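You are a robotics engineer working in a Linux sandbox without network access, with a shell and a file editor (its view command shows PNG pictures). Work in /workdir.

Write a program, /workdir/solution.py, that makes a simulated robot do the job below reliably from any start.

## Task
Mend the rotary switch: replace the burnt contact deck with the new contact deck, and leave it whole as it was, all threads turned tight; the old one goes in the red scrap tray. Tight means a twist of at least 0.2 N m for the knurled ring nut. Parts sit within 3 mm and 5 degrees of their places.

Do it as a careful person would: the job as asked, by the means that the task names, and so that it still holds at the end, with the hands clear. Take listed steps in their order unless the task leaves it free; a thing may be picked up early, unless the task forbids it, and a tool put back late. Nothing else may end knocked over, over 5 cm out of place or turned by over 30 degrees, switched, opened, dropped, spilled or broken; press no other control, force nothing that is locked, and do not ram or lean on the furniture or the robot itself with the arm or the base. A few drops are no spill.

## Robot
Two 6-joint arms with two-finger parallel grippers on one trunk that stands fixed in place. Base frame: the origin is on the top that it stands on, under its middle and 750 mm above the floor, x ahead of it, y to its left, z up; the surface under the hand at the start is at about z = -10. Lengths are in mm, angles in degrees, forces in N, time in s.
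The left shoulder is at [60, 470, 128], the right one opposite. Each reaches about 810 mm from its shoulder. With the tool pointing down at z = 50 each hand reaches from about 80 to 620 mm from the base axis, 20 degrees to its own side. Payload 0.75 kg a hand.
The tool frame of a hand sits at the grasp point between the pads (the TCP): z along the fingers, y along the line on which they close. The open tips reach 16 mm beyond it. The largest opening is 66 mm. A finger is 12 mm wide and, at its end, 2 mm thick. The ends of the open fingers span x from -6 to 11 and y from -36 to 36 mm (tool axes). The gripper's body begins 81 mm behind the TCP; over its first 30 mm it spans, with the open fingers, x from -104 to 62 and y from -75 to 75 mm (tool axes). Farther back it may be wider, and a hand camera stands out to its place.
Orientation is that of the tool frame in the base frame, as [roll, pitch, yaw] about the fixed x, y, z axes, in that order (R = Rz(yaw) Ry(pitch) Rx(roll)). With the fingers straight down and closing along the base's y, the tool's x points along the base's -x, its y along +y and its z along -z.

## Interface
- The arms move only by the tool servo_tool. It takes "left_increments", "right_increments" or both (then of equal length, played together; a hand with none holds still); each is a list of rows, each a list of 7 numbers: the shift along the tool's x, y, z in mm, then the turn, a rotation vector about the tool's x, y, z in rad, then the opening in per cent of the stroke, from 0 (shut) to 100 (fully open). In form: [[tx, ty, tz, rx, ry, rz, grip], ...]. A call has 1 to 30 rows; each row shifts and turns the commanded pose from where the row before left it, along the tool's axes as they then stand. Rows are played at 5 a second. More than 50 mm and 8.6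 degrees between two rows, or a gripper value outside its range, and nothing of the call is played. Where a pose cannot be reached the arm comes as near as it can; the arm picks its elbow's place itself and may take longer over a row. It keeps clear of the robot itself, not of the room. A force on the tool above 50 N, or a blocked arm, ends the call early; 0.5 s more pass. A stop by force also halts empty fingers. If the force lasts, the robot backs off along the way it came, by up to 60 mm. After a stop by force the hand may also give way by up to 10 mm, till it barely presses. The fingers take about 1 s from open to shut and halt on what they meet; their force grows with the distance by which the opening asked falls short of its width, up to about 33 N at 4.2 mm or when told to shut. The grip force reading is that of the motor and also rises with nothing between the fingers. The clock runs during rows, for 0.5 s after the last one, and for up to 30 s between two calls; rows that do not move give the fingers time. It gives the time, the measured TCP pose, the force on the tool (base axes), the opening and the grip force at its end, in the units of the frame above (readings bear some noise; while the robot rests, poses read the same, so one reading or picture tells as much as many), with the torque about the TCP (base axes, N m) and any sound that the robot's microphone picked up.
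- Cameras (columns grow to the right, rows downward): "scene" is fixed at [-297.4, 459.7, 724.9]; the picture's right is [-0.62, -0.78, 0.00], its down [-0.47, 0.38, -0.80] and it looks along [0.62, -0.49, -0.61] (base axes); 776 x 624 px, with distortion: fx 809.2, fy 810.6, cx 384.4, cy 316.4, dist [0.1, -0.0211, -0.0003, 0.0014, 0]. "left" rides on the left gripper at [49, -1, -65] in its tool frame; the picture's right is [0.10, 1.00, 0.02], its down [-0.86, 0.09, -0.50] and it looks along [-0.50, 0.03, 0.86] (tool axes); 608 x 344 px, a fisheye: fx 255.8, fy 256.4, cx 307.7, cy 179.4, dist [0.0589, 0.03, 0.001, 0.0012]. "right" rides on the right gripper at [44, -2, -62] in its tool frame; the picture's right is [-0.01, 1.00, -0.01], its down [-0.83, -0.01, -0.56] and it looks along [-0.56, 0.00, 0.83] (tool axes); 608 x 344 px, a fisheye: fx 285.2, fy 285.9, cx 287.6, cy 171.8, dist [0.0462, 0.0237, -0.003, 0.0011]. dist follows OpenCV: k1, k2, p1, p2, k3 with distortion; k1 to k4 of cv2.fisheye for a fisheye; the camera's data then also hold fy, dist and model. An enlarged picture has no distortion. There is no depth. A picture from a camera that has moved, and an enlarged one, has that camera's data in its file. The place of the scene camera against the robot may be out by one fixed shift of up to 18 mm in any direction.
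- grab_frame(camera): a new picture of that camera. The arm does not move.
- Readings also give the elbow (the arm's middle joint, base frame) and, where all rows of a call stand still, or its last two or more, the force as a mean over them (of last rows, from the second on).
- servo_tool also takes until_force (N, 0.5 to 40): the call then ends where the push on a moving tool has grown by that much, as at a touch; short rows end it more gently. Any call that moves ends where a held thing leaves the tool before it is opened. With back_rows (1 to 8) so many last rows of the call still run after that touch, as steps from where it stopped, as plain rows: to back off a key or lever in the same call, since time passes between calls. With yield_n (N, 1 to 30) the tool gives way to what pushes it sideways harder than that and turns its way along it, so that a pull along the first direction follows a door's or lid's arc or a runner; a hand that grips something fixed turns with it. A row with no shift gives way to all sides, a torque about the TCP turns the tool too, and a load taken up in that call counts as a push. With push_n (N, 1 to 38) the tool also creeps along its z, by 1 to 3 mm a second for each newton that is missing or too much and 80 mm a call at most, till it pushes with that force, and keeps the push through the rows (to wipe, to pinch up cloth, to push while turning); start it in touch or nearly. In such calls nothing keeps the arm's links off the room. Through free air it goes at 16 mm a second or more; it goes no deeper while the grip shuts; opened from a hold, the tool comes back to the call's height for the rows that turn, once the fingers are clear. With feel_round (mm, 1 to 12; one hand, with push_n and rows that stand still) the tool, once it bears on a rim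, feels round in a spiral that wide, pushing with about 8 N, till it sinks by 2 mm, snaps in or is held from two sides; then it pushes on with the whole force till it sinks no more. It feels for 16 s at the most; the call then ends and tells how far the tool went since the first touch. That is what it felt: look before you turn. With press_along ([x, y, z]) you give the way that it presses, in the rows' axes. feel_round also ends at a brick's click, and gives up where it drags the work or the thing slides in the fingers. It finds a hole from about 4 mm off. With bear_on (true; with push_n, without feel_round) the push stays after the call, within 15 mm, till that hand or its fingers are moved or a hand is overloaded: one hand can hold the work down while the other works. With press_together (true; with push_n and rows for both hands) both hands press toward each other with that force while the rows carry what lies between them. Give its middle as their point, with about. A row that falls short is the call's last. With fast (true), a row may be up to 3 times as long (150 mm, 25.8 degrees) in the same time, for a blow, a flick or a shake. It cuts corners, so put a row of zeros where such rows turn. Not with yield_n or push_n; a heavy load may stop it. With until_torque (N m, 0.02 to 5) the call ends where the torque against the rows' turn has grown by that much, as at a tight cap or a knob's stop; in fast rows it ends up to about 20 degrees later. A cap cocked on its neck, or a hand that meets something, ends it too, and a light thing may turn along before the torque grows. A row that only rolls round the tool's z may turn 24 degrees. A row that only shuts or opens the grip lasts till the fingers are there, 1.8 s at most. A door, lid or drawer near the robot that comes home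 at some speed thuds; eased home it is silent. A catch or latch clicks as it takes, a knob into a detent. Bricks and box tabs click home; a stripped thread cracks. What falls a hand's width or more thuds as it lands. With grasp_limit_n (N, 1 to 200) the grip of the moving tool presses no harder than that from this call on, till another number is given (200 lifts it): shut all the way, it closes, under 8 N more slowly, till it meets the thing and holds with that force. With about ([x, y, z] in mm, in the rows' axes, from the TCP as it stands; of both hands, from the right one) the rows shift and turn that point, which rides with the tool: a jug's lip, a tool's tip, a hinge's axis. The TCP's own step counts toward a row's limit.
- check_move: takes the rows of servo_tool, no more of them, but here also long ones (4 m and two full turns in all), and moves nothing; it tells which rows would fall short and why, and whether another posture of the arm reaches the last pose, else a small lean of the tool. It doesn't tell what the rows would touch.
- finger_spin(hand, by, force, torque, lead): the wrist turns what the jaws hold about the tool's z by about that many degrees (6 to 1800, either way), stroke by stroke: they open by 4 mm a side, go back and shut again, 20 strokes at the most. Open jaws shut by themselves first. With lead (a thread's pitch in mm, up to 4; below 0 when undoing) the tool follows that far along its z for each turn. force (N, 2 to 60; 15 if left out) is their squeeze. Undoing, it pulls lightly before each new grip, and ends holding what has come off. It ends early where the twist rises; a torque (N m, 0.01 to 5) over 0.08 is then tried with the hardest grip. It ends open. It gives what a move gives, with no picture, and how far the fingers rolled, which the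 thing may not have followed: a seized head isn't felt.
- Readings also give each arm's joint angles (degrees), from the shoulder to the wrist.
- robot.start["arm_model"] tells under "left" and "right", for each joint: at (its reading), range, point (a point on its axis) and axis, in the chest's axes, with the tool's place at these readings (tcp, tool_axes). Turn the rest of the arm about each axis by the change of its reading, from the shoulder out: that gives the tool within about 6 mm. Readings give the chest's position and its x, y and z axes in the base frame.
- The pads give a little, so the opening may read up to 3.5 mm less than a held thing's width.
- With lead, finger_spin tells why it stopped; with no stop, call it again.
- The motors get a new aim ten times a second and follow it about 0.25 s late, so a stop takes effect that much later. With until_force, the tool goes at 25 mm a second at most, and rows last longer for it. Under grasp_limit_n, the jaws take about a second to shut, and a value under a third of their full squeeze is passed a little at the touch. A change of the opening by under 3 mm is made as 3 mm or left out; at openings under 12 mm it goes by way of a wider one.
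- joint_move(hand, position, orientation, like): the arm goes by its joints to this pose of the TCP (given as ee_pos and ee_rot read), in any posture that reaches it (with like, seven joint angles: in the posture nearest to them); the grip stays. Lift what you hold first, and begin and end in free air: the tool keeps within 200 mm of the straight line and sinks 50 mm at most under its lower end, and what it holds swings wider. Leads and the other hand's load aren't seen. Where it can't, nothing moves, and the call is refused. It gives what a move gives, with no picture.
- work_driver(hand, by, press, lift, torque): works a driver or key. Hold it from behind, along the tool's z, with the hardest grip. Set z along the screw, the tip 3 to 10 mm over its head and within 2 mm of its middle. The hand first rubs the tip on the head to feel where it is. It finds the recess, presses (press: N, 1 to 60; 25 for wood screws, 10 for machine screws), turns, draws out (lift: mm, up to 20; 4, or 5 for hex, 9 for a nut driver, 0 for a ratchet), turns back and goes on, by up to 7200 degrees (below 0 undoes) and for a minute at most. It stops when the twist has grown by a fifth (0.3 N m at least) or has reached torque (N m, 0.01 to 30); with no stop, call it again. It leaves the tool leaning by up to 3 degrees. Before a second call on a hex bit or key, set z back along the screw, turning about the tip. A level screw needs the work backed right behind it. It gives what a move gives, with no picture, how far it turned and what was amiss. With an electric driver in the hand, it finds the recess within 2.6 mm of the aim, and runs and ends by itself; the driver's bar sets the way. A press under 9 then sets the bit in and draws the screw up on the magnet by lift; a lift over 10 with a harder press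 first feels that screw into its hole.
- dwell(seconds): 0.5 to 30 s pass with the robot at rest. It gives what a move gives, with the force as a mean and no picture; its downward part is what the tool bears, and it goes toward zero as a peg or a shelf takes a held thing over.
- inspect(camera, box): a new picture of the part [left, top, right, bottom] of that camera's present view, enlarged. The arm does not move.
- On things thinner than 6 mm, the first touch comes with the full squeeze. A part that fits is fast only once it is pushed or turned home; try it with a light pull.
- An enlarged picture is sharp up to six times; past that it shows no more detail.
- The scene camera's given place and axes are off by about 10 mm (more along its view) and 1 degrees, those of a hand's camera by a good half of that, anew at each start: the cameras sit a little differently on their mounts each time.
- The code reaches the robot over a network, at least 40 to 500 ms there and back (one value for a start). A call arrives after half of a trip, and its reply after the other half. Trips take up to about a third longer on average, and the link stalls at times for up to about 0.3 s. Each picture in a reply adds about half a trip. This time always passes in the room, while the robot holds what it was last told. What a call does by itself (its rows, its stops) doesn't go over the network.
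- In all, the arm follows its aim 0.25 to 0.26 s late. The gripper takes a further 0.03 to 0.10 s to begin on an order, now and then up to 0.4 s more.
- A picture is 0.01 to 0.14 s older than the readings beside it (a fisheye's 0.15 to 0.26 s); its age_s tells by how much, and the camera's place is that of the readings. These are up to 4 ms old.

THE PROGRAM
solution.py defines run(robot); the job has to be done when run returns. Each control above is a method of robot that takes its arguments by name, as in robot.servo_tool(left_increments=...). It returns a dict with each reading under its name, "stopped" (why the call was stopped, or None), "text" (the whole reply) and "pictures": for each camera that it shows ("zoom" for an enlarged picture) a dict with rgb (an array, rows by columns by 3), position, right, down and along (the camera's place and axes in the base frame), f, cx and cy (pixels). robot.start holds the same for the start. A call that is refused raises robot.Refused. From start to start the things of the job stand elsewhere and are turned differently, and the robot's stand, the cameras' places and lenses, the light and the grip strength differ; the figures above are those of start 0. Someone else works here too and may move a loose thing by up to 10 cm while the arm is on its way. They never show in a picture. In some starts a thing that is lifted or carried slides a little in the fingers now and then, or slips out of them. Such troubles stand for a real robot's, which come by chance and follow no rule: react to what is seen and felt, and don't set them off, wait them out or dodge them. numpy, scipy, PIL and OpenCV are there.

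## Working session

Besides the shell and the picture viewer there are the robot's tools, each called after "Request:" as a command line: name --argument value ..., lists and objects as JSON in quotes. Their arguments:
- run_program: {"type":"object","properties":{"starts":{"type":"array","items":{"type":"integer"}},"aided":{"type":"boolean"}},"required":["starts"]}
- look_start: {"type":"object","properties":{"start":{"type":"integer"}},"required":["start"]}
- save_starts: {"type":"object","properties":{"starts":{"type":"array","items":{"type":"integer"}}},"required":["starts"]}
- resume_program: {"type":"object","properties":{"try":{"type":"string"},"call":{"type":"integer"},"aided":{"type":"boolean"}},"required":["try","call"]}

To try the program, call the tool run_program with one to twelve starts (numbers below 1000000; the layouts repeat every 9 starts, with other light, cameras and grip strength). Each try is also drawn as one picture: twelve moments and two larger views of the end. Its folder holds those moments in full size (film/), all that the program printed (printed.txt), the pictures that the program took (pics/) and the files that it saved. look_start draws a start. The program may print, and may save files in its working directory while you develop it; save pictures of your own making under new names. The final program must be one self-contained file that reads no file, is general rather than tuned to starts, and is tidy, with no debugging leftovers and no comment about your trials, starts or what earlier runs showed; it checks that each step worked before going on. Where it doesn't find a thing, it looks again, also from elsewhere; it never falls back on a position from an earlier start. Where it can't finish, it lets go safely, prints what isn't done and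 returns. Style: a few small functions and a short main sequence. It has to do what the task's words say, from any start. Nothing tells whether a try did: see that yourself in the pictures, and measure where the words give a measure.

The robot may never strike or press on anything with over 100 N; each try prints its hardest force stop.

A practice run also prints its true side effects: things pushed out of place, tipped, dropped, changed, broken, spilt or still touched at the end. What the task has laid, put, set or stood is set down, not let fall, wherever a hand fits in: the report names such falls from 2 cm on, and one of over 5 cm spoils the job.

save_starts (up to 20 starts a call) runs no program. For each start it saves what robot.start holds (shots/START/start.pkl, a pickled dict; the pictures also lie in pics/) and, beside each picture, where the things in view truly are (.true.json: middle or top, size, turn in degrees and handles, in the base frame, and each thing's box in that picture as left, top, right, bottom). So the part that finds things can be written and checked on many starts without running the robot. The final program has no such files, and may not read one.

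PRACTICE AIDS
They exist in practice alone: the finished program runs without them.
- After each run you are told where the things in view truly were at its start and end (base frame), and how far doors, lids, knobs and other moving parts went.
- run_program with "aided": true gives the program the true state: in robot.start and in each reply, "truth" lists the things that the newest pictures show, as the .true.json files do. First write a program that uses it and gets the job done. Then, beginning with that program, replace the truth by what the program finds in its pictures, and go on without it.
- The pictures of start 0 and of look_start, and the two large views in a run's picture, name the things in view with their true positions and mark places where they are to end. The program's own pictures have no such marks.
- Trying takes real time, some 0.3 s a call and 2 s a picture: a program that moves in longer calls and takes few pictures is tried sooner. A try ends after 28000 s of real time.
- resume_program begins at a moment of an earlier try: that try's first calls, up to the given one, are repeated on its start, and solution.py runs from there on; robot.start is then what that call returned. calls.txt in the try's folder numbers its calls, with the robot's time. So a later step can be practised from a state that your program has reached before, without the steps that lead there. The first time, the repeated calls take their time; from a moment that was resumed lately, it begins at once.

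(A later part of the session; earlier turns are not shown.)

```bash
cd /workdir; cat src/e_arm.py src/f_bench.py
```

```text
from d_search import *


# ---------------------------------------------------------------- one arm

DOWN = pose(turn=(0, 180, 0))
TIP = shift(2, 0, 16)  # between the ends of the fingers
GAPE = 14.0  # by how much the fingers open round a part
MOVING_JOINTS = [0, 1, 3, 4, 5, 6]
DRAG = np.array([0.15, 1.0, 0.5, 0.12, 0.25, 0.2])  # degrees by which friction holds a joint back
GIVE = np.array([0.2, 0.2, 0.11, 1.0, 1.0, 1.0])  # degrees by which a joint yields to 1 N m
STRETCH = 595.0  # farthest that the wrist is sent from the shoulder
# The hand behind its fingers, as boxes that run back from a front face: x from, x to, half their width in y, z of the front.
HAND = np.array([(-20, 20, 62, -45), (-27, 27, 75, -81), (25, 66, 14, -55), (-112, -27, 23, -108)])
HAND_CORNERS = np.array([(x, k * y, z - back) for *xs, y, z in HAND for x in xs for k in (-1, 1) for back in (0, 50, 130)])


def hanging(position, yaw=0.0, lean=0.0):
    """The tool with its fingers down, leant about the line on which they close."""
    return shift(*position) @ spin(yaw) @ DOWN @ pose(turn=(0, lean, 0))


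def heading(T):
    """The yaw of the hanging tool that closes along the same line as the tool at T."""
    return np.degrees(np.arctan2(-T[0, 1], T[1, 1]))


def intrusion(points, opening):
    """How deep these points, given in the tool's frame, reach into the hand or the room that it needs."""
    x, y, z = points.T
    flare = np.clip(16 - z, 0, 45)
    fingers = (-6 - 0.36 * flare, 11 + 0.33 * flare, opening / 2 + 3 + 0.46 * flare, 16)
    boxes = (fingers, *(HAND + (-7, 7, 7, 7)))
    return max(np.min([x - x0, x1 - x, half - np.abs(y), front - z], axis=0).max() for x0, x1, half, front in boxes)


def fit_fingers(picture, width, T):
    """Refine the tool's pose T on the outline of its fingertips; gives the share of it found, and the pose."""
    tips, knuckles = finger_shape(width, -14), finger_shape(width, -45, -14)
    picture.fingers = [(knuckles, T)]
    share, T = slide(picture, tips, T, 20)
    for reaches, roll in (((16, 10), 0.003), ((6, 4, 3), 0.5)):
        picture.fingers = [(knuckles, T)]
        share, T = fit(picture, tips, T, (10, 10, 10, 0.003, 0.003, roll), reaches=reaches)
    return share, T


class Arm:
    """An arm, with what is known of its friction and of how its readings and its camera's mount are off."""

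    def __init__(self, robot, side):
        self.robot, self.side = robot, side
        model, chest = robot.start["arm_model"][side], np.array(robot.start["chest position"])
        self.zero = np.array(model["at"])[MOVING_JOINTS]
        self.pivots = np.array(model["point"])[MOVING_JOINTS] + chest
        self.axes = np.array(model["axis"])[MOVING_JOINTS]
        self.rest = pose(model["tcp"] + chest, Rotation.from_matrix(np.transpose(model["tool_axes"])).as_matrix())
        self.shoulder, self.wrist = self.pivots[1], apply(inv(self.rest), self.pivots[4])
        self.links = norm(np.diff(self.pivots[[1, 2, 4]], axis=0), axis=1)
        self.sign, self.sound = np.sign(self.shoulder[1]), ""
        self.note(robot.start)
        self.command, self.opening = self.reading, 100.0
        self.load, self.grip, self.span, self.touch = None, None, 0.0, 0.0
        self.view = Picture(robot.start["pictures"][side])
        self.mount = inv(self.reading) @ self.view.place
        self.skew, self.offset = np.eye(3), np.array([0, 0, 6.0])
        self.friction = {1: [7.0], -1: [7.0]}
        self.lead = np.c_[np.zeros(6), DRAG]  # for each joint, its sag and its drag
        self.lead_doubt = np.tile(np.diag([0.15, 0.01]), (6, 1, 1))

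    def note(self, reply):
        def value(name):
            return np.array(reply[f"{self.side}_{name}"], float)

        self.reading = pose(value("ee_pos"), Rotation.from_euler("xyz", value("ee_rot"), degrees=True).as_matrix())
        self.joints, self.width = value("joint angles")[MOVING_JOINTS], float(value("grip_width"))
        self.force, self.torque = value("force"), -value("wrist_torque") @ self.reading[:3, 2]
        self.sound = reply["text"].partition("heard:")[2].partition("\n")[0] or self.sound
        return reply

    @property
    def tool(self):
        """Where the tool truly is."""
        return pose(self.reading[:3, 3] + self.offset, self.skew @ self.reading[:3, :3])

    def anchor(self, seen, true):
        """Take in that a thing which the hand sees at one pose truly stands at another."""
        tool = true @ inv(seen) @ self.tool
        self.offset, self.skew = tool[:3, 3] - self.reading[:3, 3], tool[:3, :3] @ self.reading[:3, :3].T

    def as_read(self, T):
        return pose(T[:3, 3] - self.offset, self.skew.T @ T[:3, :3])

    def forward(self, joints):
        T = np.eye(4)
        for pivot, axis, angle in zip(self.pivots, self.axes, joints - self.zero):
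            T = T @ pose(pivot, axis * angle) @ pose(-pivot)
        return T @ self.rest

    def jacobian(self):
        """The tool's twist for one degree of each joint."""
        back = inv(self.forward(self.joints))
        return np.array([twist(back @ self.forward(self.joints + 0.01 * j)) for j in np.eye(6)]).T / 0.01

    def bearing(self, T):
        x, y, _ = apply(T, self.wrist) - self.shoulder
        return np.degrees(np.arctan2(y, x))

    def roll_at(self, T):
        """The turn of the last joint, anticlockwise from above, with the tool hanging at T."""
        return wrap(heading(T) - self.bearing(T))

    def contortion(self, T):
        """By how many mm and degrees the pose T lies outside the arm's easy range; under 1 within it."""
        (upper, fore), way = self.links, apply(self.as_read(T), self.wrist) - self.shoulder
        dip = np.arccos(min(1, (way @ way + fore ** 2 - upper ** 2) / (2 * norm(way) * fore))) - np.arcsin(way[2] / norm(way))
        x, y, z = (spin(self.bearing(T)) @ pose(turn=(0, 90 + np.degrees(dip), 0)))[:3, 2] @ T[:3, :3]
        bend, plain = np.degrees(np.arccos(z)), self.roll_at(T)
        roll = max(abs(plain), abs(plain + wrap(np.degrees(np.arctan2(-y, -x)) - plain)))
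        excess = (norm(way) - STRETCH, 250 - norm(way[:2]), roll - 165, 3 * (bend - 120), 0.9 * tilt_of(T @ DOWN) - bend)
        return np.maximum(excess, 0).sum() + roll / 200

    def in_reach(self, T, stretch=STRETCH):
        """T, drawn level towards the shoulder if it lies too far from it."""
        x, y, z = apply(T, self.wrist) - self.shoulder
        excess = max(0, 1 - np.sqrt(stretch ** 2 - z ** 2) / np.hypot(x, y))
        return shift(-excess * x, -excess * y) @ T

    def line(self, start, goal, stride):
        """Poses up to the goal, at most stride mm apart, turning the way that the last joint allows."""
        turn = self.roll_at(goal) + self.bearing(goal) - self.roll_at(start) - self.bearing(start)
        way, lean = goal[:3, 3] - start[:3, 3], twist(inv(spin(turn) @ start) @ goal)[3:]
        count = int(max(norm(way) / stride, (abs(turn) + norm(lean)) / 8)) + 1
        return [pose(start[:3, 3] + k * way, (spin(k * turn) @ start @ pose(turn=k * lean))[:3, :3])
                for k in np.arange(1, count + 1) / count]

    def row(self, T):
        """The row that takes the command to T, in the finest steps that the robot takes."""
        step = twist(inv(self.command) @ self.in_reach(T, STRETCH + 7))
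        way, turn = step[:3].round(1), step[3:].round(2)
        self.command = self.command @ pose(way, turn)
        self.lead_doubt += np.diag([0.1, 0.0005]) * (norm(way) + 1) / 300
        return [*way.tolist(), *np.radians(turn).tolist(), self.opening]

    def play(self, poses, **until):
        """Command these poses, one row each; False where the stop that was asked for ends them."""
        for first in range(0, len(poses), 30):
            before, rows = self.command, [self.row(T) for T in poses[first:first + 30]]
            try:
                reply = self.note(self.robot.servo_tool(**{f"{self.side}_increments": rows}, **until))
            except self.robot.Refused as refusal:
                self.command = before
                raise Setback(refusal) from refusal
            trace(self, poses[first:first + 30], reply["stopped"])  # DEV
            if reply["stopped"] or "out of reach" in reply["text"]:
                self.command = self.reading
                if until and "asked" in str(reply["stopped"]):
                    return False
                raise Setback(reply["stopped"] or "a pose is out of reach")
            if self.load and not self.spans(self.span):
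                raise Setback(f"the {self.load.name} has slipped from the fingers")
        return True

    def go(self, T, stride=25.0):
        """A long move through free air."""
        self.play(self.line(self.command, self.in_reach(self.as_read(T)), stride))

    def glide(self, T, stride=8.0, free=True):
        """A short straight move, each joint led by its sag and friction; what a free move misses corrects these."""
        goal, J, before = self.in_reach(self.as_read(T)), self.jacobian(), self.reading
        turns = np.linalg.solve(J, twist(inv(before) @ goal))
        ways = np.c_[np.ones(6), np.sign(turns) * (np.abs(turns) > 0.2 * DRAG)]
        lead = untwist(J @ (self.lead * ways).sum(axis=1))
        self.play(self.line(self.command, before @ lead, 25) + self.line(before @ lead, goal @ lead, stride))
        miss, ending = (np.linalg.solve(self.jacobian(), twist(inv(T) @ goal)) for T in (self.reading, before))
        steady = np.abs(ending - turns) < 0.8 * np.abs(turns) + 0.05
        telling = free & steady & ((np.abs(turns - miss) > 0.1 * DRAG) | (np.abs(miss) > 0.3 * DRAG))
        spread = (self.lead_doubt * ways[:, None]).sum(axis=2)
        gain = spread * (telling / ((spread * ways).sum(axis=1) + 0.03))[:, None]
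        self.lead = np.clip(self.lead + gain * miss[:, None], (-2.5, 0), 2.5)
        self.lead_doubt += np.diag([0.005, 0]) - gain[:, :, None] * spread[:, None]
        log('     glide', turns, 'miss', twist(inv(self.reading) @ goal), miss, 'lead', self.lead.T.ravel())

    def reach(self, T, within=1.0):
        """Glide to T, and again while the tool is farther off than within mm."""
        for _ in range(5):
            if norm(twist(inv(self.tool) @ T) * (1, 1, 0.7, 0.6, 0.6, 0.6)) < within:
                return
            self.glide(T)

    def creep(self, height, force):
        """Go straight down or up to a height in small steps; False where more than force N holds the tool back."""
        way, J = np.sign(height - self.tool[2, 3]), self.jacobian()
        turns = np.linalg.solve(J, np.r_[self.reading[2, :3] * way, 0, 0, 0])
        lead = self.lead[:, 0] + self.lead[:, 1] * np.sign(turns) * (np.abs(turns) > 0.15 * np.abs(turns).max())
        self.play(self.line(self.command, self.reading @ untwist(J @ lead), 4))
        while way * (height - self.tool[2, 3]) > 0:
            before = self.tool[2, 3]
            self.play([shift(z=2 * way) @ self.command])
            moved, push = way * (self.tool[2, 3] - before), -way * self.force[2]
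            log('     creep', self.tool[:3, 3], self.force, np.median(self.friction[way][-15:]))
            if push > min(np.median(self.friction[way][-15:]) + force + 4 * (moved > 0.6), 40):
                return False
            if moved > 1.4:
                self.friction[way].append(push)
        return True

    def press(self, force):
        """Push straight down, ever harder up to force N, and ease off again; tells whether something has snapped home."""
        loads = -np.degrees(self.reading[2, :3] @ self.jacobian()[:3]) / 1000
        base, joints = self.reading @ inv(self.forward(self.joints)), self.joints + self.lead[:, 0]
        pushes = [base @ self.forward(joints + GIVE * loads * newtons) for newtons in range(10, 2 * force, 3)]
        for T in pushes:
            if "snap" in self.sound or self.force[2] > force:
                break
            self.play([T])
        self.play(self.line(self.command, pushes[0], 12))
        return "snap" in self.sound

    def rise(self, mm):
        self.play(self.line(self.command, shift(z=mm) @ self.command, 6))

    def wiggle(self, drift):
        """Rock the hand a little about its wrist as it drifts sideways, so that a hole which bears on a rim slips over it."""
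        wrist, T = pose(self.wrist), pose(drift) @ self.command
        leans = [(*spin(60 * i)[:2, 0] * min(1, (i + 1) / 6), 1.5 * np.sin(1.7 * i)) for i in range(13)]
        self.play([T @ wrist @ pose(turn=lean) @ inv(wrist) for lean in leans] + [T])

    def roll(self, degrees, stride=23.0, **until):
        """Turn the last joint alone, anticlockwise from above."""
        count = int(abs(degrees) / stride) + 1
        return self.play([self.command @ spin(-degrees * (i + 1) / count) for i in range(count)], **until)

    def open_to(self, mm):
        self.opening = float(np.clip(mm / 0.66, 0, 100))
        self.play([self.command])

    def spans(self, mm):
        """Whether the fingers stand as far apart as they do on a thing of this width."""
        return abs(self.width - mm + 1) < 4

    def look(self, wide=False):
        """A picture from the hand at rest: the whole view, or its middle enlarged."""
        self.note(self.robot.dwell(seconds=0.5))
        if wide:
            data = self.robot.grab_frame(camera=self.side)["pictures"][self.side]
        else:
            middle = int(self.view.project(apply(self.view.place @ inv(self.mount), (0, 0, 30)))[0])
            half = int(self.view.size[1]) // 2
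            data = self.robot.inspect(camera=self.side, box=[middle - half, 0, middle + half, half * 3 // 2])["pictures"]["zoom"]
        keep(self, data)  # DEV
        held = [(self.load.shape, self.tool @ self.grip)] if self.load else []
        return Picture(data, self.tool @ self.mount, self.view.backdrop, [(finger_shape(self.width), self.tool), *held])

    def calibrate(self):
        """Learn the table's colour, and the camera's mount from how it sees the fingers; tells whether they showed clearly."""
        self.view = self.look(wide=True)
        bare_table(self.view)
        self.open_to(36)
        picture = self.look()
        picture.soft = np.minimum(picture.soft.max(axis=-1, keepdims=True) / picture.backdrop.max(), 1.5) * picture.backdrop
        guesses = [pose(picture.place[:3, 2] * depth) @ self.tool for depth in range(-24, 25, 6)]
        share, T = best(fit_fingers(picture, self.width, T) for T in guesses)
        log('mount', share, twist(inv(self.mount) @ inv(T) @ picture.place))
        self.mount = inv(T) @ picture.place
        self.open_to(66)
        return share > 0.72
from e_arm import *


# ---------------------------------------------------------------- what stands where

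class Thing:
    """A loose thing. Its underside is at seat when it is home on the spindle, and first meets the spindle at entry.

    To be fitted, it is gripped from above, the hand at one of the yaws and the fingertips hold mm over its underside.
    Any other grip goes for its core, so high up its axis. The rests are the turns with which it may lie on the table.
    Turned by the first of its periods it is as before, and by the second its outline is.
    """

    def __init__(self, name, solids, seat=0.0, entry=0.0, hold=0.0, core=0.0, rests=(), yaws=(0, 180), periods=(360, 180)):
        self.name, self.solids, self.seat, self.entry, self.hold, self.core = name, solids, seat, entry, hold, core
        self.rests = [pose(turn=turn) for turn in ((0, 0, 0), *rests)]
        self.yaws, (self.period, self.outline_period) = yaws, periods
        self.place, self.lost_at, self.fallen = None, None, False
        self.tried = []  # the tool's poses in the grasps that have been tried since it was last held
        self.resize(1)

    def resize(self, factor):
        self.solids = placed(self.solids, np.diag([factor, factor, factor, 1]))
        self.shape = Shape(self.solids)
        self.outline, self.seat, self.entry = self.shape.outline(), self.seat * factor, self.entry * factor

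    def grasp(self, yaw):
        """The tool's pose in the thing's frame, for fitting it."""
        return hanging((0, 0, self.hold), yaw) @ inv(TIP)

    def lying(self, spot, prop=0):
        """Poses in which it may lie with its middle over this spot: on any face, or on a broad one and propped up."""
        rests = self.rests if not prop else [pose(turn=spin(way)[:3, 0] * prop) @ rest for way in range(0, 360, 90)
                                             for rest in (self.rests[0], self.rests[-1])]
        return [pose(spot) @ self.shape.grounded(spin(yaw) @ rest @ pose(-self.shape.middle))
                for rest in rests for yaw in range(0, 360 if tilt_of(rest) else self.period, 24)]


def span_of(part, grip):
    """A part's width between the fingers."""
    _, y, z = apply(grip, part.outline).T
    return np.ptp(y[z < max(TIP[2, 3], z.min() + 5)])


class Bench:
    """The arms and all that is known of the table, whose top is at z = 0."""

    def __init__(self, robot):
        self.arms = [Arm(robot, "left"), Arm(robot, "right")]
        self.body, self.tray = Thing("switch", body_solids()), Thing("scrap tray", tray_solids(), periods=(180, 180))
        self.burnt = Thing("burnt deck", burnt_solids(), 48.63, 82.4, 3.5, 7.4, SLAB_RESTS)
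        self.deck = Thing("new deck", deck_solids(), 48.63, 82.4, 3.5, 7.4, SLAB_RESTS)
        self.plate = Thing("scale plate", plate_solids(), 63.6, 82.4, 0, 4, SLAB_RESTS, periods=(360, 90))
        self.nut = Thing("ring nut", nut_solids(), 72.2, 82.4, 0, 5.3, NUT_RESTS, (90,), (1, 1))
        self.knob = Thing("knob", knob_solids(), 82.82, 94.2, 17.5, 20, KNOB_RESTS, (90, 270), (360, 360))
        self.things = [self.tray, self.burnt, self.deck, self.plate, self.nut, self.knob]
        self.stack = dict.fromkeys((self.burnt, self.plate, self.nut, self.knob))  # poses on the switch, from the bottom up
        self.switch, self.scale, self.worker = pose(), 1.0, None
        self.post = Shape(post_solids()).outline()
        self.map_table(np.ones(GRID.shape[:2], bool))
        self.resize(1.03)

    def resize(self, factor):
        self.scale *= factor
        for thing in (self.body, *self.things[1:]):
            thing.resize(factor)
        self.stack = {part: shift(z=part.seat) for part in self.stack}

    def switch_shape(self, without=None):
        """The switch with the parts that are on it now."""
        parts = [placed(part.solids, T) for part, T in self.stack.items() if part is not without]
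        return Shape(sum(parts, self.body.solids))

    def other(self, arm):
        return self.arms[arm is self.arms[0]]

    def nearer(self, T):
        return min(self.arms, key=lambda arm: norm(arm.as_read(T)[:3, 3] - arm.shoulder))

    def map_table(self, bare):
        """Note where the table is bare, and how far each cell lies inside what is large: such a thing leans back at its front."""
        _, patches = cv2.connectedComponents(cv2.medianBlur(bare.astype(np.uint8), 3))
        self.bare = (patches > 0) & (np.bincount(patches.ravel())[patches] > 400)
        spread = np.where(norm(GRID - self.switch[:3, 3], axis=-1) < 100, 70, 105)
        large = ~self.bare & (distances(distances(~self.bare) < 70) < spread)
        self.beyond = distances(large) - distances(~large)
        front = np.gradient(cv2.GaussianBlur(self.beyond, (0, 0), 2), CELL, axis=0) > 0.7
        self.flank = ~front * np.maximum(0, self.beyond + 20)

    def lying(self, without):
        return [thing for thing in self.things if thing.place is not None and thing not in (without, *self.stack)]

    def scene(self, without):
        """The shapes and poses of the switch and of what lies on the table."""
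        return [(self.switch_shape(without), self.switch), *((thing.shape, thing.place) for thing in self.lying(without))]

    def obstacles(self, without):
        """Points on the robot's post, the switch and what lies on the table."""
        fitted = [self.body.outline, *(apply(T, part.outline) for part, T in self.stack.items())]
        return np.concatenate([self.post, *(apply(thing.place, thing.outline) for thing in self.lying(without)),
                               *(apply(self.switch, points) for points in fitted if without not in self.stack)])

    def strain(self, arm, T, part, place):
        """How ill it suits an arm to hold a part at this place with the tool at T: 1 at most where it is in reach and clear."""
        corners, floor = apply(T, HAND_CORNERS), apply(place, part.outline)[:, 2].min()
        into_large = (self.beyond[cells(corners)] - corners[:, 2] / 2).max()
        depth = max(intrusion(apply(inv(T), self.obstacles(part)), span_of(part, inv(T) @ place) + GAPE),
                    into_large, floor - corners[:, 2].min(), corners[:, 0].max() - FAR)
        nearness = np.interp(into_large, (-40, -15, 0), (0, 0.5, 3)) + self.flank[cells(corners)].max() / 10
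        contortion = max(arm.contortion(T), arm.contortion(T @ shift(z=-55)))
        failures = sum(norm(twist(inv(tried) @ T)) < 25 for tried in part.tried)
        return np.interp(depth, (-10, 0, 500), (0, 0.4, 1000)) + nearness + contortion + 2 * failures


# ---------------------------------------------------------------- moving about

SCANS = ((-15, 25, 65, 105), (150, 85, 45, 5, -50, -100))  # yaws of the hands for a first look round, and for a second


def cruise_to(bench, arm, T):
    """A long move to T, bent round the front of what is large."""
    way = np.array(arm.line(arm.tool, T, 10))
    depths = bench.beyond[cells(way[:, :3, 3])]
    excess = depths - max(depths[0], depths[-1], -50)
    if excess.max() > 15:
        arm.go(shift(x=-excess.max()) @ way[excess.argmax()])
    arm.go(T)


def travel(bench, arm, T):
    """Move over everything on the table to T, with the tool hanging on the way."""
    hang = apply(arm.grip, arm.load.outline)[:, 2].max() if arm.load else 0
    cruise = max(114 * bench.scale + max(hang, 38), T[2, 3])
    if norm((T - arm.tool)[:2, 3]) > 12 or abs(arm.roll_at(T) - arm.roll_at(arm.tool)) > 20:
        if arm.tool[2, 3] < cruise - 5 or tilt_of(arm.tool @ DOWN) > 10:
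            arm.glide(hanging((*arm.tool[:2, 3], cruise), heading(arm.tool)), 15)
        cruise_to(bench, arm, hanging((*T[:2, 3], cruise), heading(T)))
    arm.glide(T, 15)


def home(arm, yaw=20):
    return hanging((250, 270 * arm.sign, 215), -yaw * arm.sign)


def retire(bench, arm):
    if norm((home(arm) - arm.tool)[:3, 3]) > 30:
        travel(bench, arm, home(arm))


def scan(bench, yaws):
    """Wide pictures all over the table, from hands that turn on the spot."""
    for arm in bench.arms:
        retire(bench, arm)
    for arm in bench.arms:
        for yaw in yaws:
            arm.go(home(arm, yaw))
            yield arm, arm.look(wide=True)
```

```bash
cd /workdir; cat src/g_finding.py
```

```text
from f_bench import *


# ---------------------------------------------------------------- finding the switch

def seek(shape, views):
    """The best match of an upright shape in the arms' views: its score, and the arm that saw it with its pose."""
    return best((score, (arm, T)) for arm, picture in views for score, T in [hunt(picture, shape)])


def seek_switch(bench):
    for yaws in SCANS:
        score, found = seek(bench.switch_shape(), scan(bench, yaws))
        if score > 0.62:
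            return found
    raise Trouble("the switch is nowhere to be seen")


def sight_switch(bench, arm, rough=False):
    """The switch's pose as the hand sees it."""
    picture, shape = arm.look(), bench.switch_shape()
    share, T = fit(picture, shape, bench.switch, (5, 5, 5, 1.5, 1.5, 2))
    if rough or share < 0.7:
        guesses = [bench.switch @ spin(yaw + flip) for yaw in (-8, 0, 8) for flip in {0, 180 * rough}]
        slid = [slide(picture, shape, guess, 50)[1] for guess in guesses]
        fits = [fit(picture, shape, T, (20, 20, 20, 6, 6, 10), reaches=(24, 16, 10, 6, 4, 3)) for T in slid]
        share, T = best([(share, T), *fits])
    log('  switch', share, twist(inv(bench.switch) @ T))
    if share < (0.3 if rough else 0.15):
        raise Setback("the switch doesn't look as it should")
    return T


def upright(T):
    """The turn that stands T upright."""
    return pose(turn=np.degrees(np.cross(T[:3, 2], (0, 0, 1))))


def settle_switch(bench, arm, seen):
    """Take the switch to stand level on the table where this hand sees it."""
    tcp = pose(arm.tool[:3, 3])
    level = tcp @ upright(seen) @ inv(tcp) @ seen
    bench.switch = shift(*level[:2, 3]) @ spin(yaw_of(level))
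    arm.anchor(seen, bench.switch)


def measure_switch(bench, arm):
    """Find the switch's size and heading from how it seems to shift as the hand moves over it."""
    eyes, sights = [], []
    for x, y in ((-35, 10), (35, 10), (35, -25), (-35, -25), (0, 0)):
        arm.glide(bench.switch @ hanging((x, y, 158), 90), 15)
        seen = sight_switch(bench, arm)
        eyes.append((arm.tool @ arm.mount)[:3, 3])
        sights.append(apply(seen, (0, 0, 55)) - eyes[-1])
    eyes, sights = ((np.array(v) - np.mean(v, axis=0)) @ (1, 1j, 0) for v in (eyes, sights))
    ratio = -np.vdot(sights, eyes) / np.vdot(sights, sights)
    log('measure', abs(ratio) * bench.scale, np.angle(ratio, deg=True), np.abs(eyes + ratio * sights))
    bench.resize(abs(ratio))
    bench.switch = bench.switch @ spin(np.angle(ratio, deg=True))
    arm.anchor(seen, bench.switch)
    settle_switch(bench, arm, sight_switch(bench, arm))


def survey(bench):
    """Find the switch, tie both hands' readings to it, then map the table and find the new deck and the tray."""
    for arm in bench.arms:
        for yaw in (20, 60, -15):
            travel(bench, arm, home(arm, yaw))
            if arm.calibrate():
                break
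    settle_switch(bench, *seek_switch(bench))
    for _ in range(2):
        near = bench.nearer(bench.switch)
        far = bench.other(near)
        retire(bench, far)
        travel(bench, near, hanging(bench.switch[:3, 3] + (0, 0, 185)))
        settle_switch(bench, near, sight_switch(bench, near, rough=True))
    measure_switch(bench, near)
    retire(bench, near)
    travel(bench, far, bench.switch @ hanging((0, 15, 190), 90))
    far.anchor(sight_switch(bench, far, rough=True), bench.switch)
    bench.worker = bench.nearer(bench.switch)
    views = list(scan(bench, SCANS[0][::-1]))
    bench.map_table(np.any([bare_table(picture) for _, picture in views], axis=0))
    for thing in (bench.tray, bench.deck):
        score, (_, thing.place) = seek(thing.shape, views)
        log('seek', thing.name, score, twist(thing.place))
        if score < 0.62:
            thing.lost_at = np.array([bench.switch[0, 3], 0, 0])
            search(bench, thing)
    log('worker', bench.worker.side, twist(bench.switch), [(twist(pose(a.offset, a.skew))) for a in bench.arms])


def view_switch(bench, yaw):
    """Bring the empty hand over the switch and tie its readings to it for this yaw."""
    arm = bench.worker
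    retire(bench, bench.other(arm))
    travel(bench, arm, bench.switch @ hanging((0, 0, 140 * bench.scale), yaw))
    arm.open_to(66)
    arm.anchor(sight_switch(bench, arm), bench.switch)


# ---------------------------------------------------------------- finding the parts

FAINT, CLEAR = 0.45, 0.68  # scores of a match that may be true, and of one that leaves no doubt


def find_on_spindle(bench, part):
    """Look whether, and how, a part sits on the spindle."""
    view_switch(bench, 90)
    picture, rest = bench.worker.look(), [(bench.switch_shape(without=part), bench.switch)]
    bench.stack.pop(part, None)
    part.place, part.lost_at = None, bench.switch[:3, 3]
    for yaws, enough in (((0,), 0.65), (range(0, part.period, 10), 0.5)):
        share, T = best(fit(picture, part.shape, bench.switch @ shift(z=z) @ spin(yaw), (1, 1, 4, 1, 1, 5), rest)
                        for z in np.arange(part.seat, bench.knob.entry + 3, 3.5) for yaw in yaws)
        log('  spindle', part.name, share, twist(inv(bench.switch @ shift(z=part.seat)) @ T))
        if share > enough:
            part.place = by_its_print(bench, picture, T) if part is bench.plate else T
            bench.stack[part] = inv(bench.switch) @ part.place
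            return


def ink(bench, picture, T, half, low, high):
    """Which visible points are printed on in a band across the scale plate at T, half mm to either side."""
    band = np.array([[(x, y, 7.9) for x in np.arange(-half, half, 0.5)] for y in np.arange(low, high, 0.5)])
    band = apply(T, band * bench.scale)
    red = picture.sample(picture.project(band))[..., 0]
    return (red < 0.85 * cv2.morphologyEx(red, cv2.MORPH_CLOSE, np.ones((1, 9))))[in_sight(picture, band)]


def by_its_print(bench, picture, T):
    """Of the scale plate's poses with the outline T, the one that has its print on the right face and the right way round."""
    middle = bench.plate.shape.middle
    eye, over = apply(inv(T), picture.place[:3, 3]) - middle, T @ pose(middle, (0, 180, 0)) @ pose(-middle)
    if abs(eye[2]) < 0.25 * norm(eye):
        return T
    shown, hidden = (T, over) if eye[2] > 0 else (over, T)
    turned = [shown @ spin(yaw) for yaw in (0, 90, 180, 270)]
    margins = np.concatenate([ink(bench, picture, T, 9, 17, 24) for T in turned])
    figures = [ink(bench, picture, T, 24.5, 10, 13).sum() for T in turned]
    log('  print', margins.mean(), figures)
    return turned[np.argmax(figures)] if margins.mean() > 0.04 else hidden


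def could_show(bench, picture, thing, T):
    """Whether a thing at T could be seen: it lies neither behind the spindle nor behind the fingers."""
    middle = apply(T, thing.shape.middle)
    line = apply(inv(bench.switch), np.linspace(middle, picture.place[:3, 3]))
    hidden = middle[2] < bench.deck.seat and (np.abs(line) < (15, 15, bench.knob.entry)).all(axis=1).any()
    covered = thing is not bench.tray and in_sight(picture, apply(T, thing.outline)).mean() < 0.55
    return not hidden and not covered


def recognise(bench, picture, thing, guess):
    """The best match of a thing near a guessed pose, as guessed, on another face or propped up: its score and its pose."""
    shape, below = thing.shape, bench.scene(thing)
    spot = np.r_[apply(guess, shape.middle)[:2], apply(guess, shape.corners)[:, 2].min()]
    turned = [pose(spot) @ spin(yaw) @ pose(-spot) @ guess for yaw in range(0, thing.period, 30)]
    score, T = match_near(picture, shape, turned, 40, below)
    log('  seen', thing.name, score, twist(inv(guess) @ T))
    for props, enough in (((0,), 0.84), ((20, 45), CLEAR)):
        if score < enough and thing is not bench.tray:
            guesses = [T for prop in props for T in thing.lying(spot, prop)]
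            other, otherwise = match_near(picture, shape, guesses, 40, below, 3 + props[0])
            score, T = (other, otherwise) if other > score + 0.03 else (score, T)
            log('  seen more', props, other, T[:3, 3], tilt_of(T))
    in_the_open = bench.beyond[cells(apply(T, shape.middle))] < 5
    return score if (in_the_open or score > 0.72) and could_show(bench, picture, thing, T) else 0.0, T


def seen_again(bench, picture, part, least):
    """How a part lies now near its last place, turned as nearly as may be as it was; None if it doesn't show."""
    score, T = recognise(bench, picture, part, part.place)
    if score < least:
        return None
    if part is bench.plate:
        T = by_its_print(bench, picture, T)
    period = part.period if tilt_of(T) < 30 else part.outline_period
    return min((T @ spin(yaw) for yaw in range(0, 360, period)), key=lambda T: norm(T - part.place))


def note_neighbours(bench, picture, part, spot):
    """Correct the places of the other parts close to this spot, since a fall may have knocked them."""
    for other in bench.lying(part):
        gap = norm(other.place[:2, 3] - spot[:2]) - part.shape.radius - other.shape.radius
        if gap < 15 and bench.tray not in (part, other):
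            T = seen_again(bench, picture, other, CLEAR)
            other.place = other.place if T is None else T


def look_at(bench, arm, part):
    """Look from close by where a part lies."""
    if part in bench.stack:
        return arm.anchor(sight_switch(bench, arm), bench.switch)
    picture, part.lost_at = arm.look(), part.place[:3, 3] * (1, 1, 0)
    note_neighbours(bench, picture, part, part.lost_at)
    part.place = seen_again(bench, picture, part, FAINT)
    if part.place is None:
        raise Setback(f"the {part.name} is not where it was")


def strangers(bench, thing, pictures):
    """The spots nearest to where a thing was lost at which the pictures show something unknown on the table."""
    spots = []
    for picture in pictures:
        pixels, known = picture.project(GRID), draw(picture, bench.scene(thing))[0] > 0
        table = picture.shows(pixels) & ~known[picture.index(pixels)] & (bench.beyond < 0) & (norm(GRID, axis=-1) > 56)
        for spot in blobs(bare_table(picture, table) | (distances(table) < 10), thing.shape.radius):
            if spot[0] > 0 and norm(spot) < FAR and all(norm(spot - other) > 30 for other in spots):
                spots.append(spot)
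    log('  strangers', *spots)
    return sorted(spots, key=lambda spot: norm(spot - thing.lost_at))[:8]


def look_over(bench, thing, spot):
    """Bring an open hand high over a spot, its camera on the side away from the switch; None if neither gets there."""
    x, y = bench.switch[:2, 3] - spot[:2]
    views = [(abs(turn) / 90, hanging((*spot[:2], 175), np.degrees(np.arctan2(y, x)) + turn) @ shift(x=45))
             for turn in range(-150, 181, 30)]
    cost, arm, T = min(((cost + bench.strain(arm, T, thing, pose(spot)), arm, T) for cost, T in views for arm in bench.arms),
                       key=lambda view: view[0])
    log('lead', thing.name, spot, arm.side, cost)
    if cost > 30:
        return None
    retire(bench, bench.other(arm))
    travel(bench, arm, T)
    arm.open_to(66)
    return arm


def leads(bench, thing):
    """Spots where a lost thing may be: where something unknown covers the table, or on what is known."""
    beside = apply(bench.switch, [(0, -45, 6), (48, 0, 6), (0, 45, 6), (-48, 0, 6), (0, 0, thing.seat)])
    hiding = sorted([*beside, *(T[:3, 3] for _, T in bench.scene(thing)[1:])], key=lambda spot: norm(spot - thing.lost_at))
    arm = look_over(bench, thing, thing.lost_at)
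    at_once = strangers(bench, thing, [arm.look(wide=True)] if arm else [])
    yield from [spot for spot in at_once + hiding if norm(spot - thing.lost_at) < 135]
    for yaws in SCANS:
        yield from strangers(bench, thing, [picture for _, picture in scan(bench, yaws)])
    yield from hiding


def search(bench, thing):
    """Look from above at one lead after another until a lost thing shows clearly, or else settle for its best match."""
    thing.place, visited, matches = None, [], []
    for spot in leads(bench, thing):
        arm = all(norm(spot - other) > 15 for other in visited) and look_over(bench, thing, spot)
        if arm:
            picture = arm.look()
            visited.append(spot)
            note_neighbours(bench, picture, thing, spot)
            matches.append(recognise(bench, picture, thing, pose(spot)))
        if best(matches)[0] > CLEAR:
            break
    score, T = best(matches)
    if score < FAINT:
        raise Trouble(f"the {thing.name} is nowhere to be seen")
    thing.place = T


def locate(bench, thing):
    """Find a thing again that has gone from where it was, or that the hand keeps missing."""
    if thing in bench.stack:
        thing.place = bench.switch @ bench.stack[thing]
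    if thing.place is None and thing is not bench.tray and norm(thing.lost_at - bench.switch[:3, 3]) < 60:
        find_on_spindle(bench, thing)
    if thing.place is None or len(thing.tried) > 1 and thing not in bench.stack:
        search(bench, thing)
```

```bash
cd /workdir; cat src/h_handling.py src/i_job.py
```

```text
from g_finding import *


# ---------------------------------------------------------------- choosing grasps and places

LEANS = (0, 20, 45, 62, 90, 118, 135, 160, 180, -20, -45, -62, -90, -118, -135, -160)
Grasp = namedtuple("Grasp", "cost arm pose")  # the tool's pose is given in the part's frame


def cheapest(grasps):
    return min(grasps, key=lambda grasp: grasp.cost)


def fitting_grasp(bench, arm, part, place):
    """The best grasp with which this arm could take a part from this place and fit it."""
    grasps = []
    for yaw in part.yaws:
        roll = abs(arm.roll_at(bench.switch @ part.grasp(yaw)))
        for T in (spin(turn) @ part.grasp(yaw) for turn in range(0, 360, max(part.period, 30))):
            cost = bench.strain(arm, place @ T, part, place) + max(0, roll - 168) + roll / 400 + max(0, tilt_of(place) - 8)
            grasps.append(Grasp(cost, arm, T))
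    return cheapest(grasps)


def rest_for(part, grasp):
    """The most upright way to lie in which a part can be set down out of this grasp."""
    return min(part.rests, key=lambda rest: max(tilt_of(rest @ grasp @ DOWN), 68))


def shifting_grasp(bench, part, place):
    """The best grasp of either arm, from any side, for moving a part from this place and getting it more upright."""
    grasps = [fitting_grasp(bench, arm, part, place) for arm in bench.arms]
    pinch = (0, 0, part.core) - 3 * place[2, :3]
    for yaw in range(0, 360, 30 if part is bench.nut else 90):
        for lean in (0, 180) if part in bench.stack else LEANS:
            T = hanging(pinch, yaw, lean) @ inv(TIP)
            if tilt_of(place @ T @ DOWN) < 52:
                rest = rest_for(part, T)
                cost = 1 + tilt_of(rest) / 15 + sum((tilt_of(P @ T @ DOWN) / 50) ** 2 for P in (place, rest))
                grasps += [Grasp(cost + bench.strain(arm, place @ T, part, place), arm, T) for arm in bench.arms]
    return cheapest(grasps)


def roomy_spots(bench, part, arms):
    """Spots on the bare table, the best first: clear of other things, near the switch and in reach of just these arms."""
    free = bench.bare.copy()
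    free[cells(bench.obstacles(part))] = False
    if bench.tray.place is None:
        free &= norm(GRID - bench.tray.lost_at, axis=-1) > 130
    remote = np.interp(norm(GRID - bench.switch[:3, 3], axis=-1), (0, 260, 1000), (0, 8, 150))
    merit = np.minimum(distances(free), 72) - remote - np.maximum(0, 150 - GRID[..., 0])
    for arm in bench.arms:
        stretch = norm((GRID - arm.shoulder)[..., :2], axis=-1)
        merit -= np.interp(stretch, *(((0, 290, 380, 530, 1000), (600, 0, 0, 10, 950)) if arm in arms else ((560, 620), (8, 0))))
    return GRID[::3, ::3].reshape(-1, 3)[np.argsort(-merit[::3, ::3], axis=None)]


def free_spot(bench, arm, taker):
    """A pose on the bare table where the arm can set its load down, and from which the taker can go on with it."""
    part, grasp = arm.load, inv(arm.grip)
    x, _, z = (rest_for(part, grasp) @ grasp)[2, :3]
    turn = hanging((0, 0, 0), 0, np.clip(np.degrees(np.arctan2(x, -z)), -45, 45)) @ arm.grip
    lying = part.shape.grounded(pose(turn=turn[:3, :3]) @ pose(-part.shape.middle))

    def cost(T):
        next_grasp = fitting_grasp(bench, taker, part, T) if tilt_of(T) < 8 else shifting_grasp(bench, part, T)
        return bench.strain(arm, T @ grasp, part, T) + next_grasp.cost + abs(wrap(heading(T @ grasp) - heading(arm.tool))) / 150

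    spots = roomy_spots(bench, part, (arm, taker))
    places = [(rank, pose(spots[rank ** 2]) @ spin(yaw) @ lying) for rank in range(14) for yaw in range(0, 360, 15)]
    return min(places, key=lambda pair: 0.15 * pair[0] + cost(pair[1]))[1]


# ---------------------------------------------------------------- picking up and putting down

def check_hold(bench, arm):
    """Look how the held part lies between the fingers."""
    part, picture = arm.load, arm.look()
    picture.fingers = [(finger_shape(arm.width, -45, apply(arm.grip, part.shape.corners)[:, 2].min()), arm.tool)]
    axes = np.abs(arm.grip[:3, :3].T)
    doubt = np.r_[axes @ (3, 1, 3), axes @ ((0.7, 1, 0.01) if part is bench.nut else (1, 2, 1.5))]
    guesses = [arm.tool @ shift(x, 0, z) @ arm.grip for x in (0, -3, 3) for z in (0, -2, 3, 6)]
    below = bench.scene(part)
    share, T = best(fit(picture, part.shape, T, doubt, below) for T in guesses)
    log('  held', part.name, share, 'moved', twist(inv(arm.tool @ arm.grip) @ T), 'in tool', (inv(arm.tool) @ T)[:3, 3], 'w', arm.width)
    if share > 0.35:
        arm.grip = inv(arm.tool) @ T


def bite(part, grip):
    """How far a part reaches in between the fingers."""
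    return TIP[2, 3] - apply(grip, part.outline)[:, 2].min()


def hover(bench, part, grasp):
    """Bring the open hand just short of a grasp, looking until the part is seen to lie still before it."""
    arm, depth = grasp.arm, bite(part, inv(grasp.pose))
    retire(bench, bench.other(arm))
    arm.open_to(span_of(part, inv(grasp.pose)) + 2 * GAPE)
    travel(bench, arm, part.place @ grasp.pose @ shift(z=-depth - 36))
    for _ in range(5):
        look_at(bench, arm, part)
        if bench.strain(arm, part.place @ grasp.pose, part, part.place) > grasp.cost + 10:
            raise Setback(f"the {part.name} calls for another grasp")
        short = part.place @ grasp.pose @ shift(z=-depth - 13)
        if norm(twist(inv(arm.tool) @ short)) < 7:
            return arm.reach(short @ shift(z=5), 1.5)
        travel(bench, arm, short)
        arm.reach(short, 3)
    raise Setback(f"the hand doesn't get over the {part.name}")


def close_on(bench, part, grasp):
    """Lower the fingers round a part, by feel where they come near what it lies on, and grip it."""
    arm, goal, span = grasp.arm, part.place @ grasp.pose, span_of(part, inv(grasp.pose))
    gap = apply(goal @ TIP, [(-5, 0, 0), (5, 0, 0)])[:, 2].min() - apply(part.place, part.outline)[:, 2].min()
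    by_feel = 10 if grasp.cost > 1.5 else 2.5 if gap < 2.5 else 0
    arm.open_to(span + GAPE)
    arm.reach(shift(z=by_feel) @ goal, 1.2)
    if by_feel:
        arm.creep(goal[2, 3] - (3 if gap < 1 and part not in bench.stack else -0.5), 3)
    arm.open_to(0)
    log('  gripped', arm.width, span, twist(inv(arm.tool) @ goal))
    if not arm.spans(span):
        raise Setback(f"the fingers missed the {part.name}")
    x, _, z = (inv(arm.tool) @ goal)[:3, 3]
    arm.load, arm.grip, arm.span, part.place = part, shift(x, 0, z) @ inv(grasp.pose), span, None


def pick(bench, part, grasp):
    """Grip a part, on the table or on the spindle, lift it clear and see how it is held."""
    arm = grasp.arm
    log('pick', arm.side, part.name, heading(grasp.pose), tilt_of(grasp.pose @ DOWN), grasp.cost, twist(part.place))
    if grasp.cost > 40:
        raise Trouble(f"no hand can get at the {part.name}")
    part.tried.append(part.place @ grasp.pose)
    hover(bench, part, grasp)
    close_on(bench, part, grasp)
    part.tried.clear()
    if part in bench.stack:
        draw_off(bench, arm, part)
    else:
        arm.glide(shift(z=20) @ arm.tool)
    check_hold(bench, arm)


def draw_off(bench, arm, part):
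    """Pull the gripped part straight up until it is off the spindle."""
    if not arm.creep(arm.tool[2, 3] + 8, 32 if part is bench.knob else 15):
        let_go(arm)
        raise Setback(f"the {part.name} doesn't come off")
    arm.rise(bench.knob.entry - apply(bench.stack.pop(part), part.outline)[:, 2].min())


def let_go(arm):
    """Ease off, open the fingers and draw them back."""
    part, arm.load = arm.load, None
    part.place, part.fallen = arm.tool @ arm.grip, False
    arm.glide(arm.tool, free=False)
    arm.open_to(arm.span + GAPE)
    arm.glide(shift(z=26 + bite(part, arm.grip)) @ arm.tool, free=False)


def check_release(bench, arm, part):
    """Close the fingers a little, to feel whether the part that they have let go has come along."""
    arm.open_to(arm.span - 10)
    log('  release', arm.width, arm.span)
    if arm.width > max(arm.span - 5, 3):
        arm.load, arm.span, part.place = part, arm.width + 1, None
        bench.stack.pop(part, None)
        raise Setback(f"the {part.name} clings to the fingers")
    arm.open_to(arm.span + GAPE)


def put_down(bench, arm, T):
    """Lower the held part at T until it touches, and let go. A high touch counts only if the one before was as high."""
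    part = arm.load
    log('put_down', arm.side, arm.load.name, twist(T), tilt_of(T))
    travel(bench, arm, shift(z=26) @ T @ inv(arm.grip))
    check_hold(bench, arm)
    arm.reach(shift(z=16) @ T @ inv(arm.grip), 4)
    arm.creep((T @ inv(arm.grip))[2, 3] - 14, 4)
    log('  touched at', twist(inv(T) @ arm.tool @ arm.grip))
    before, arm.touch = arm.touch, (arm.tool @ arm.grip - T)[2, 3]
    if arm.touch > 11 and abs(arm.touch - before) > 3:
        bench.bare &= norm(GRID - T[:3, 3], axis=-1) > 30
        raise Setback(f"something lies under the {part.name}")
    let_go(arm)
    check_release(bench, arm, part)


def set_aside(bench, arm, taker):
    put_down(bench, arm, free_spot(bench, arm, taker))


def make_ready(bench, arm, part):
    """A grasp with which the arm can fit a part. While it lies awkwardly or out of reach, either arm shifts it first."""
    import devtools; devtools.misplace(bench, part)  # DEV
    for _ in range(4):
        fitting, shifting = fitting_grasp(bench, arm, part, part.place), shifting_grasp(bench, part, part.place)
        if fitting.cost < shifting.cost + 2.5:
            return fitting
        pick(bench, part, shifting)
        set_aside(bench, shifting.arm, arm)
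    raise Setback(f"the {part.name} doesn't come to lie right")
from h_handling import *


# ---------------------------------------------------------------- work on the spindle

THREAD = 6.0  # how far above its seat the nut leaves the thread


def is_seated(bench, part, depth, slack):
    """Whether a part is seen to sit straight on the spindle, less than slack mm over this depth; the knob must have snapped."""
    if part in bench.stack:
        find_on_spindle(bench, part)
    if part not in bench.stack or bench.stack[part][2, 3] > depth + slack or norm(twist(bench.stack[part])[3:]) > 4.5:
        return False
    bench.stack[part] = shift(z=depth)
    return part is not bench.knob or "snap" in bench.worker.sound


def sink(bench, arm, aim, depth):
    """Lower the held part, wiggling it towards the aim where it meets a rim; tells whether it got down to this depth."""
    for wiggles_left in (3, 2, 1, 0):
        arm.creep(depth + inv(arm.grip)[2, 3] - 6, 6)
        x, y, z = (inv(bench.switch) @ arm.tool @ arm.grip)[:3, 3]
        log('  down', twist(inv(bench.switch) @ arm.tool @ arm.grip), depth, arm.force)
        if z < depth + 3 or np.hypot(x, y) > 3.5:
            return np.hypot(x, y) <= 3.5
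        if wiggles_left:
            arm.wiggle(bench.switch[:3, :2] @ (aim - (x, y)) * 1.8)
    return False


def lower_onto(bench, arm, depth):
    """Feel the held part down the spindle to this depth, trying round about the axis where it doesn't go."""
    part = arm.load
    travel(bench, arm, bench.switch @ shift(z=bench.knob.entry + 14) @ inv(arm.grip))
    for attempt in range(5):
        aside = spin(137.5 * attempt)[:2, 0] * 0.9 * np.sqrt(attempt)
        for height in sorted({bench.knob.entry if attempt == 0 else part.entry, part.entry})[::-1]:
            check_hold(bench, arm)
            arm.reach(bench.switch @ shift(*aside, height + 4) @ inv(arm.grip), 0.8)
        log('  try', attempt, aside, twist(inv(bench.switch) @ arm.tool @ arm.grip))
        if sink(bench, arm, aside, depth):
            return
        arm.glide(shift(z=part.entry + 9 - (arm.tool @ arm.grip)[2, 3]) @ arm.tool, free=False)
    raise Setback(f"the {part.name} doesn't go onto the spindle")


def press_home(arm):
    """Push the held knob until it snaps onto the shaft, rocking it between the pushes."""
    for _ in range(3):
        if arm.press(44):
            return
        arm.wiggle((0, 0, 0))


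def feel_plate(bench):
    """The tool's height at which its fingertips, open round the nut, touch the scale plate."""
    arm, nut = bench.worker, bench.nut
    arm.open_to(span_of(nut, pose()) + GAPE)
    for height, within in ((50, 3), (27, 1.5)):
        arm.reach(bench.switch @ hanging((0, 0, nut.seat + height), 90), within)
    if arm.creep(nut.seat + 8, 4):
        raise Setback("the fingers feel no scale plate under the ring nut")
    floor = arm.tool[2, 3]
    log('  floor', floor - nut.seat - 15.3, arm.force)
    arm.glide(shift(z=6) @ arm.tool, free=False)
    return floor


def grip_nut(bench, floor, roll, aside=0.0):
    """Take a new grip on the nut, clear of this floor, with the wrist's last joint at this angle."""
    arm, span = bench.worker, span_of(bench.nut, pose())
    arm.open_to(span + GAPE)
    arm.roll(roll - arm.roll_at(arm.command))
    arm.reach(hanging(apply(bench.switch, (0, 0, floor + 4)), yaw_of(arm.tool @ DOWN)) @ shift(x=-aside), 1.2)
    arm.open_to(0)
    if not arm.spans(span):
        raise Setback("the fingers missed the ring nut")


def unscrew(bench):
    view_switch(bench, 90)
    floor = feel_plate(bench)
    for _ in range(8):
        grip_nut(bench, floor, -155)
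        bench.worker.roll(310)
        log('  stroke', bench.worker.torque, bench.worker.width, (inv(bench.switch) @ bench.worker.tool)[:3, 3])
    bench.worker.open_to(bench.worker.width + GAPE)
    find_on_spindle(bench, bench.nut)


def nip_up(bench, floor, running):
    """Turn the nut on in small steps; tells whether its twist got well over the 0.2 N m that is asked."""
    arm = bench.worker
    for aim in (0.36, 0.32, 0.28, 0.25):
        grip_nut(bench, floor, 15, 2)
        twists = []
        while len(twists) < 10:
            arm.roll(-3)
            twists.append(arm.torque - running)
            log('     ramp', arm.torque)
            if twists[-1] > aim:
                log('  tight', arm.torque, running, aim)
                print(f"The ring nut took a twist of {twists[-1]:.2f} N m.")
                return True
        if max(twists) < 0.1:
            break
    return False


def tighten(bench):
    """Run the nut down until its twist rises over what the wrist's friction reads as; tells whether it came tight."""
    arm, floor, running, tight = bench.worker, feel_plate(bench), [0.06], False
    for _ in range(13):
        grip_nut(bench, floor, 155)
        if arm.roll(-310, 12, until_torque=0.2):
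            running.append(arm.torque)
            log('  stroke', arm.torque, arm.width, (inv(bench.switch) @ arm.tool)[:3, 3])
        elif nip_up(bench, floor, np.median(running)):
            tight = True
            break
    arm.open_to(arm.width + GAPE)
    return tight


# ---------------------------------------------------------------- the steps of the job

def take_off(bench, part):
    arm = bench.worker
    locate(bench, part)
    if part is bench.nut and part in bench.stack and not part.fallen:
        unscrew(bench)
    if part in bench.stack:
        pick(bench, part, fitting_grasp(bench, arm, part, part.place))
        set_aside(bench, arm, arm)
    clear_away(bench, part)


def clear_away(bench, part):
    """See that a part which has fallen doesn't stay on or beside the switch."""
    locate(bench, part)
    if norm((part.place - bench.switch)[:2, 3]) < 85:
        grasp = shifting_grasp(bench, part, part.place)
        pick(bench, part, grasp)
        set_aside(bench, grasp.arm, bench.worker)


def in_tray(bench, part):
    x, y, z = np.abs(apply(inv(bench.tray.place) @ part.place, part.shape.middle))
    return x < 45 and y < 30 and z < 30


def scrap(bench, part):
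    tray = bench.tray
    locate(bench, tray)
    locate(bench, part)
    if in_tray(bench, part) and not (part.fallen and shifting_grasp(bench, part, part.place).cost < 3):
        return
    arm = bench.nearer(tray.place)
    pick(bench, part, make_ready(bench, arm, part))
    over = min((hanging((0, 0, 0), yaw) for yaw in (90, 270)), key=lambda T: abs(arm.roll_at(tray.place @ T)))
    travel(bench, arm, tray.place @ over @ shift(-25, 0, -170))
    look_at(bench, arm, tray)
    put_down(bench, arm, shift(*tray.place[:2, 3], 4) @ spin(yaw_of(tray.place @ over @ arm.grip)))
    travel(bench, arm, tray.place @ over @ shift(0, 0, -150))
    look_at(bench, arm, tray)
    look_at(bench, arm, part)
    if not in_tray(bench, part):
        raise Setback(f"the {part.name} is not in the tray")


def put_on(bench, part, slack=2.6):
    arm, depth = bench.worker, part.seat + THREAD * (part is bench.nut)
    locate(bench, part)
    if is_seated(bench, part, depth, slack):
        return
    clear_away(bench, part)
    grasp = make_ready(bench, arm, part)
    yaw, was = min(part.yaws, key=lambda yaw: abs(wrap(yaw - heading(grasp.pose)))), part.place
    view_switch(bench, yaw)
    pick(bench, part, grasp)
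    if bite(part, arm.grip) < bite(part, inv(grasp.pose)) - 4:
        put_down(bench, arm, was)
        raise Setback(f"the {part.name} has slid in the fingers")
    arm.grip = arm.grip @ spin(heading(grasp.pose) - yaw)
    lower_onto(bench, arm, depth + {bench.deck: 2, bench.knob: 4}.get(part, 0))
    if part is bench.knob:
        press_home(arm)
        log('  pushed', twist(inv(bench.switch) @ arm.tool @ arm.grip), depth, arm.force)
    bench.stack[part] = shift(z=depth)
    let_go(arm)
    check_release(bench, arm, part)
    if not is_seated(bench, part, depth, slack):
        raise Setback(f"the {part.name} is not seated")


def screw_on(bench, nut):
    put_on(bench, nut, slack=THREAD)
    if not (tighten(bench) and is_seated(bench, nut, nut.seat, 4)):
        take_off(bench, nut)
        raise Setback("the ring nut doesn't come tight on its seat")


def recover(bench):
    """Get the hands clear and empty after a setback, and note what they have lost."""
    for arm in bench.arms:
        arm.note(arm.robot.dwell(seconds=1))
        if arm.load and (arm.load in bench.stack or not arm.spans(arm.span)):
            log('LOST', arm.load.name, twist(arm.tool))
            arm.load.lost_at, arm.load.fallen, arm.load = arm.tool[:3, 3] * (1, 1, 0), True, None
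        if not arm.load:
            arm.open_to(arm.width + GAPE)
        arm.glide(hanging((*arm.tool[:2, 3], max(150, arm.tool[2, 3])), heading(arm.tool)), 6, free=False)
    for arm in bench.arms:
        if arm.load:
            set_aside(bench, arm, arm)


def stand_down(bench):
    """Set down whatever the hands still hold, and take them out of the way."""
    recover(bench)
    for arm in bench.arms:
        retire(bench, arm)


def describe(step, *parts):
    return " the ".join([step.__name__.replace("_", " "), *(part.name for part in parts)])


def persist(bench, step, *parts):
    """Do a step; after a setback, take it up again from how things then stand."""
    for attempt in range(10):
        try:
            log('STEP', step.__name__, *[part.name for part in parts])
            import devtools; devtools.save(bench)  # DEV
            if attempt:
                recover(bench)
            return step(bench, *parts)
        except Setback as setback:
            log('SETBACK', setback)
            print(f"Setback in trying to {describe(step, *parts)}: {setback}.")
    raise Trouble(f"every try to {describe(step, *parts)} has failed")


def run(robot):
    import devtools; robot = devtools.Log(robot)  # DEV
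    bench = Bench(robot)
    devtools.STATE['bench'] = bench  # DEV
    steps = [(take_off, bench.knob), (take_off, bench.nut), (take_off, bench.plate), (scrap, bench.burnt),
             (put_on, bench.deck), (put_on, bench.plate), (screw_on, bench.nut), (put_on, bench.knob)]
    try:
        persist(bench, survey)
        while steps:
            persist(bench, *steps[0])
            del steps[0]
        print("The switch is mended.")
    except Exception as trouble:
        import traceback; log(traceback.format_exc())  # DEV
        print(f"Stopped: {trouble}. Still to do: {', '.join(describe(*step) for step in steps)}.")
    try:
        persist(bench, stand_down)
    except Exception as trouble:
        import traceback; log(traceback.format_exc())  # DEV
        print(f"The hands are not clear: {trouble}.")
```

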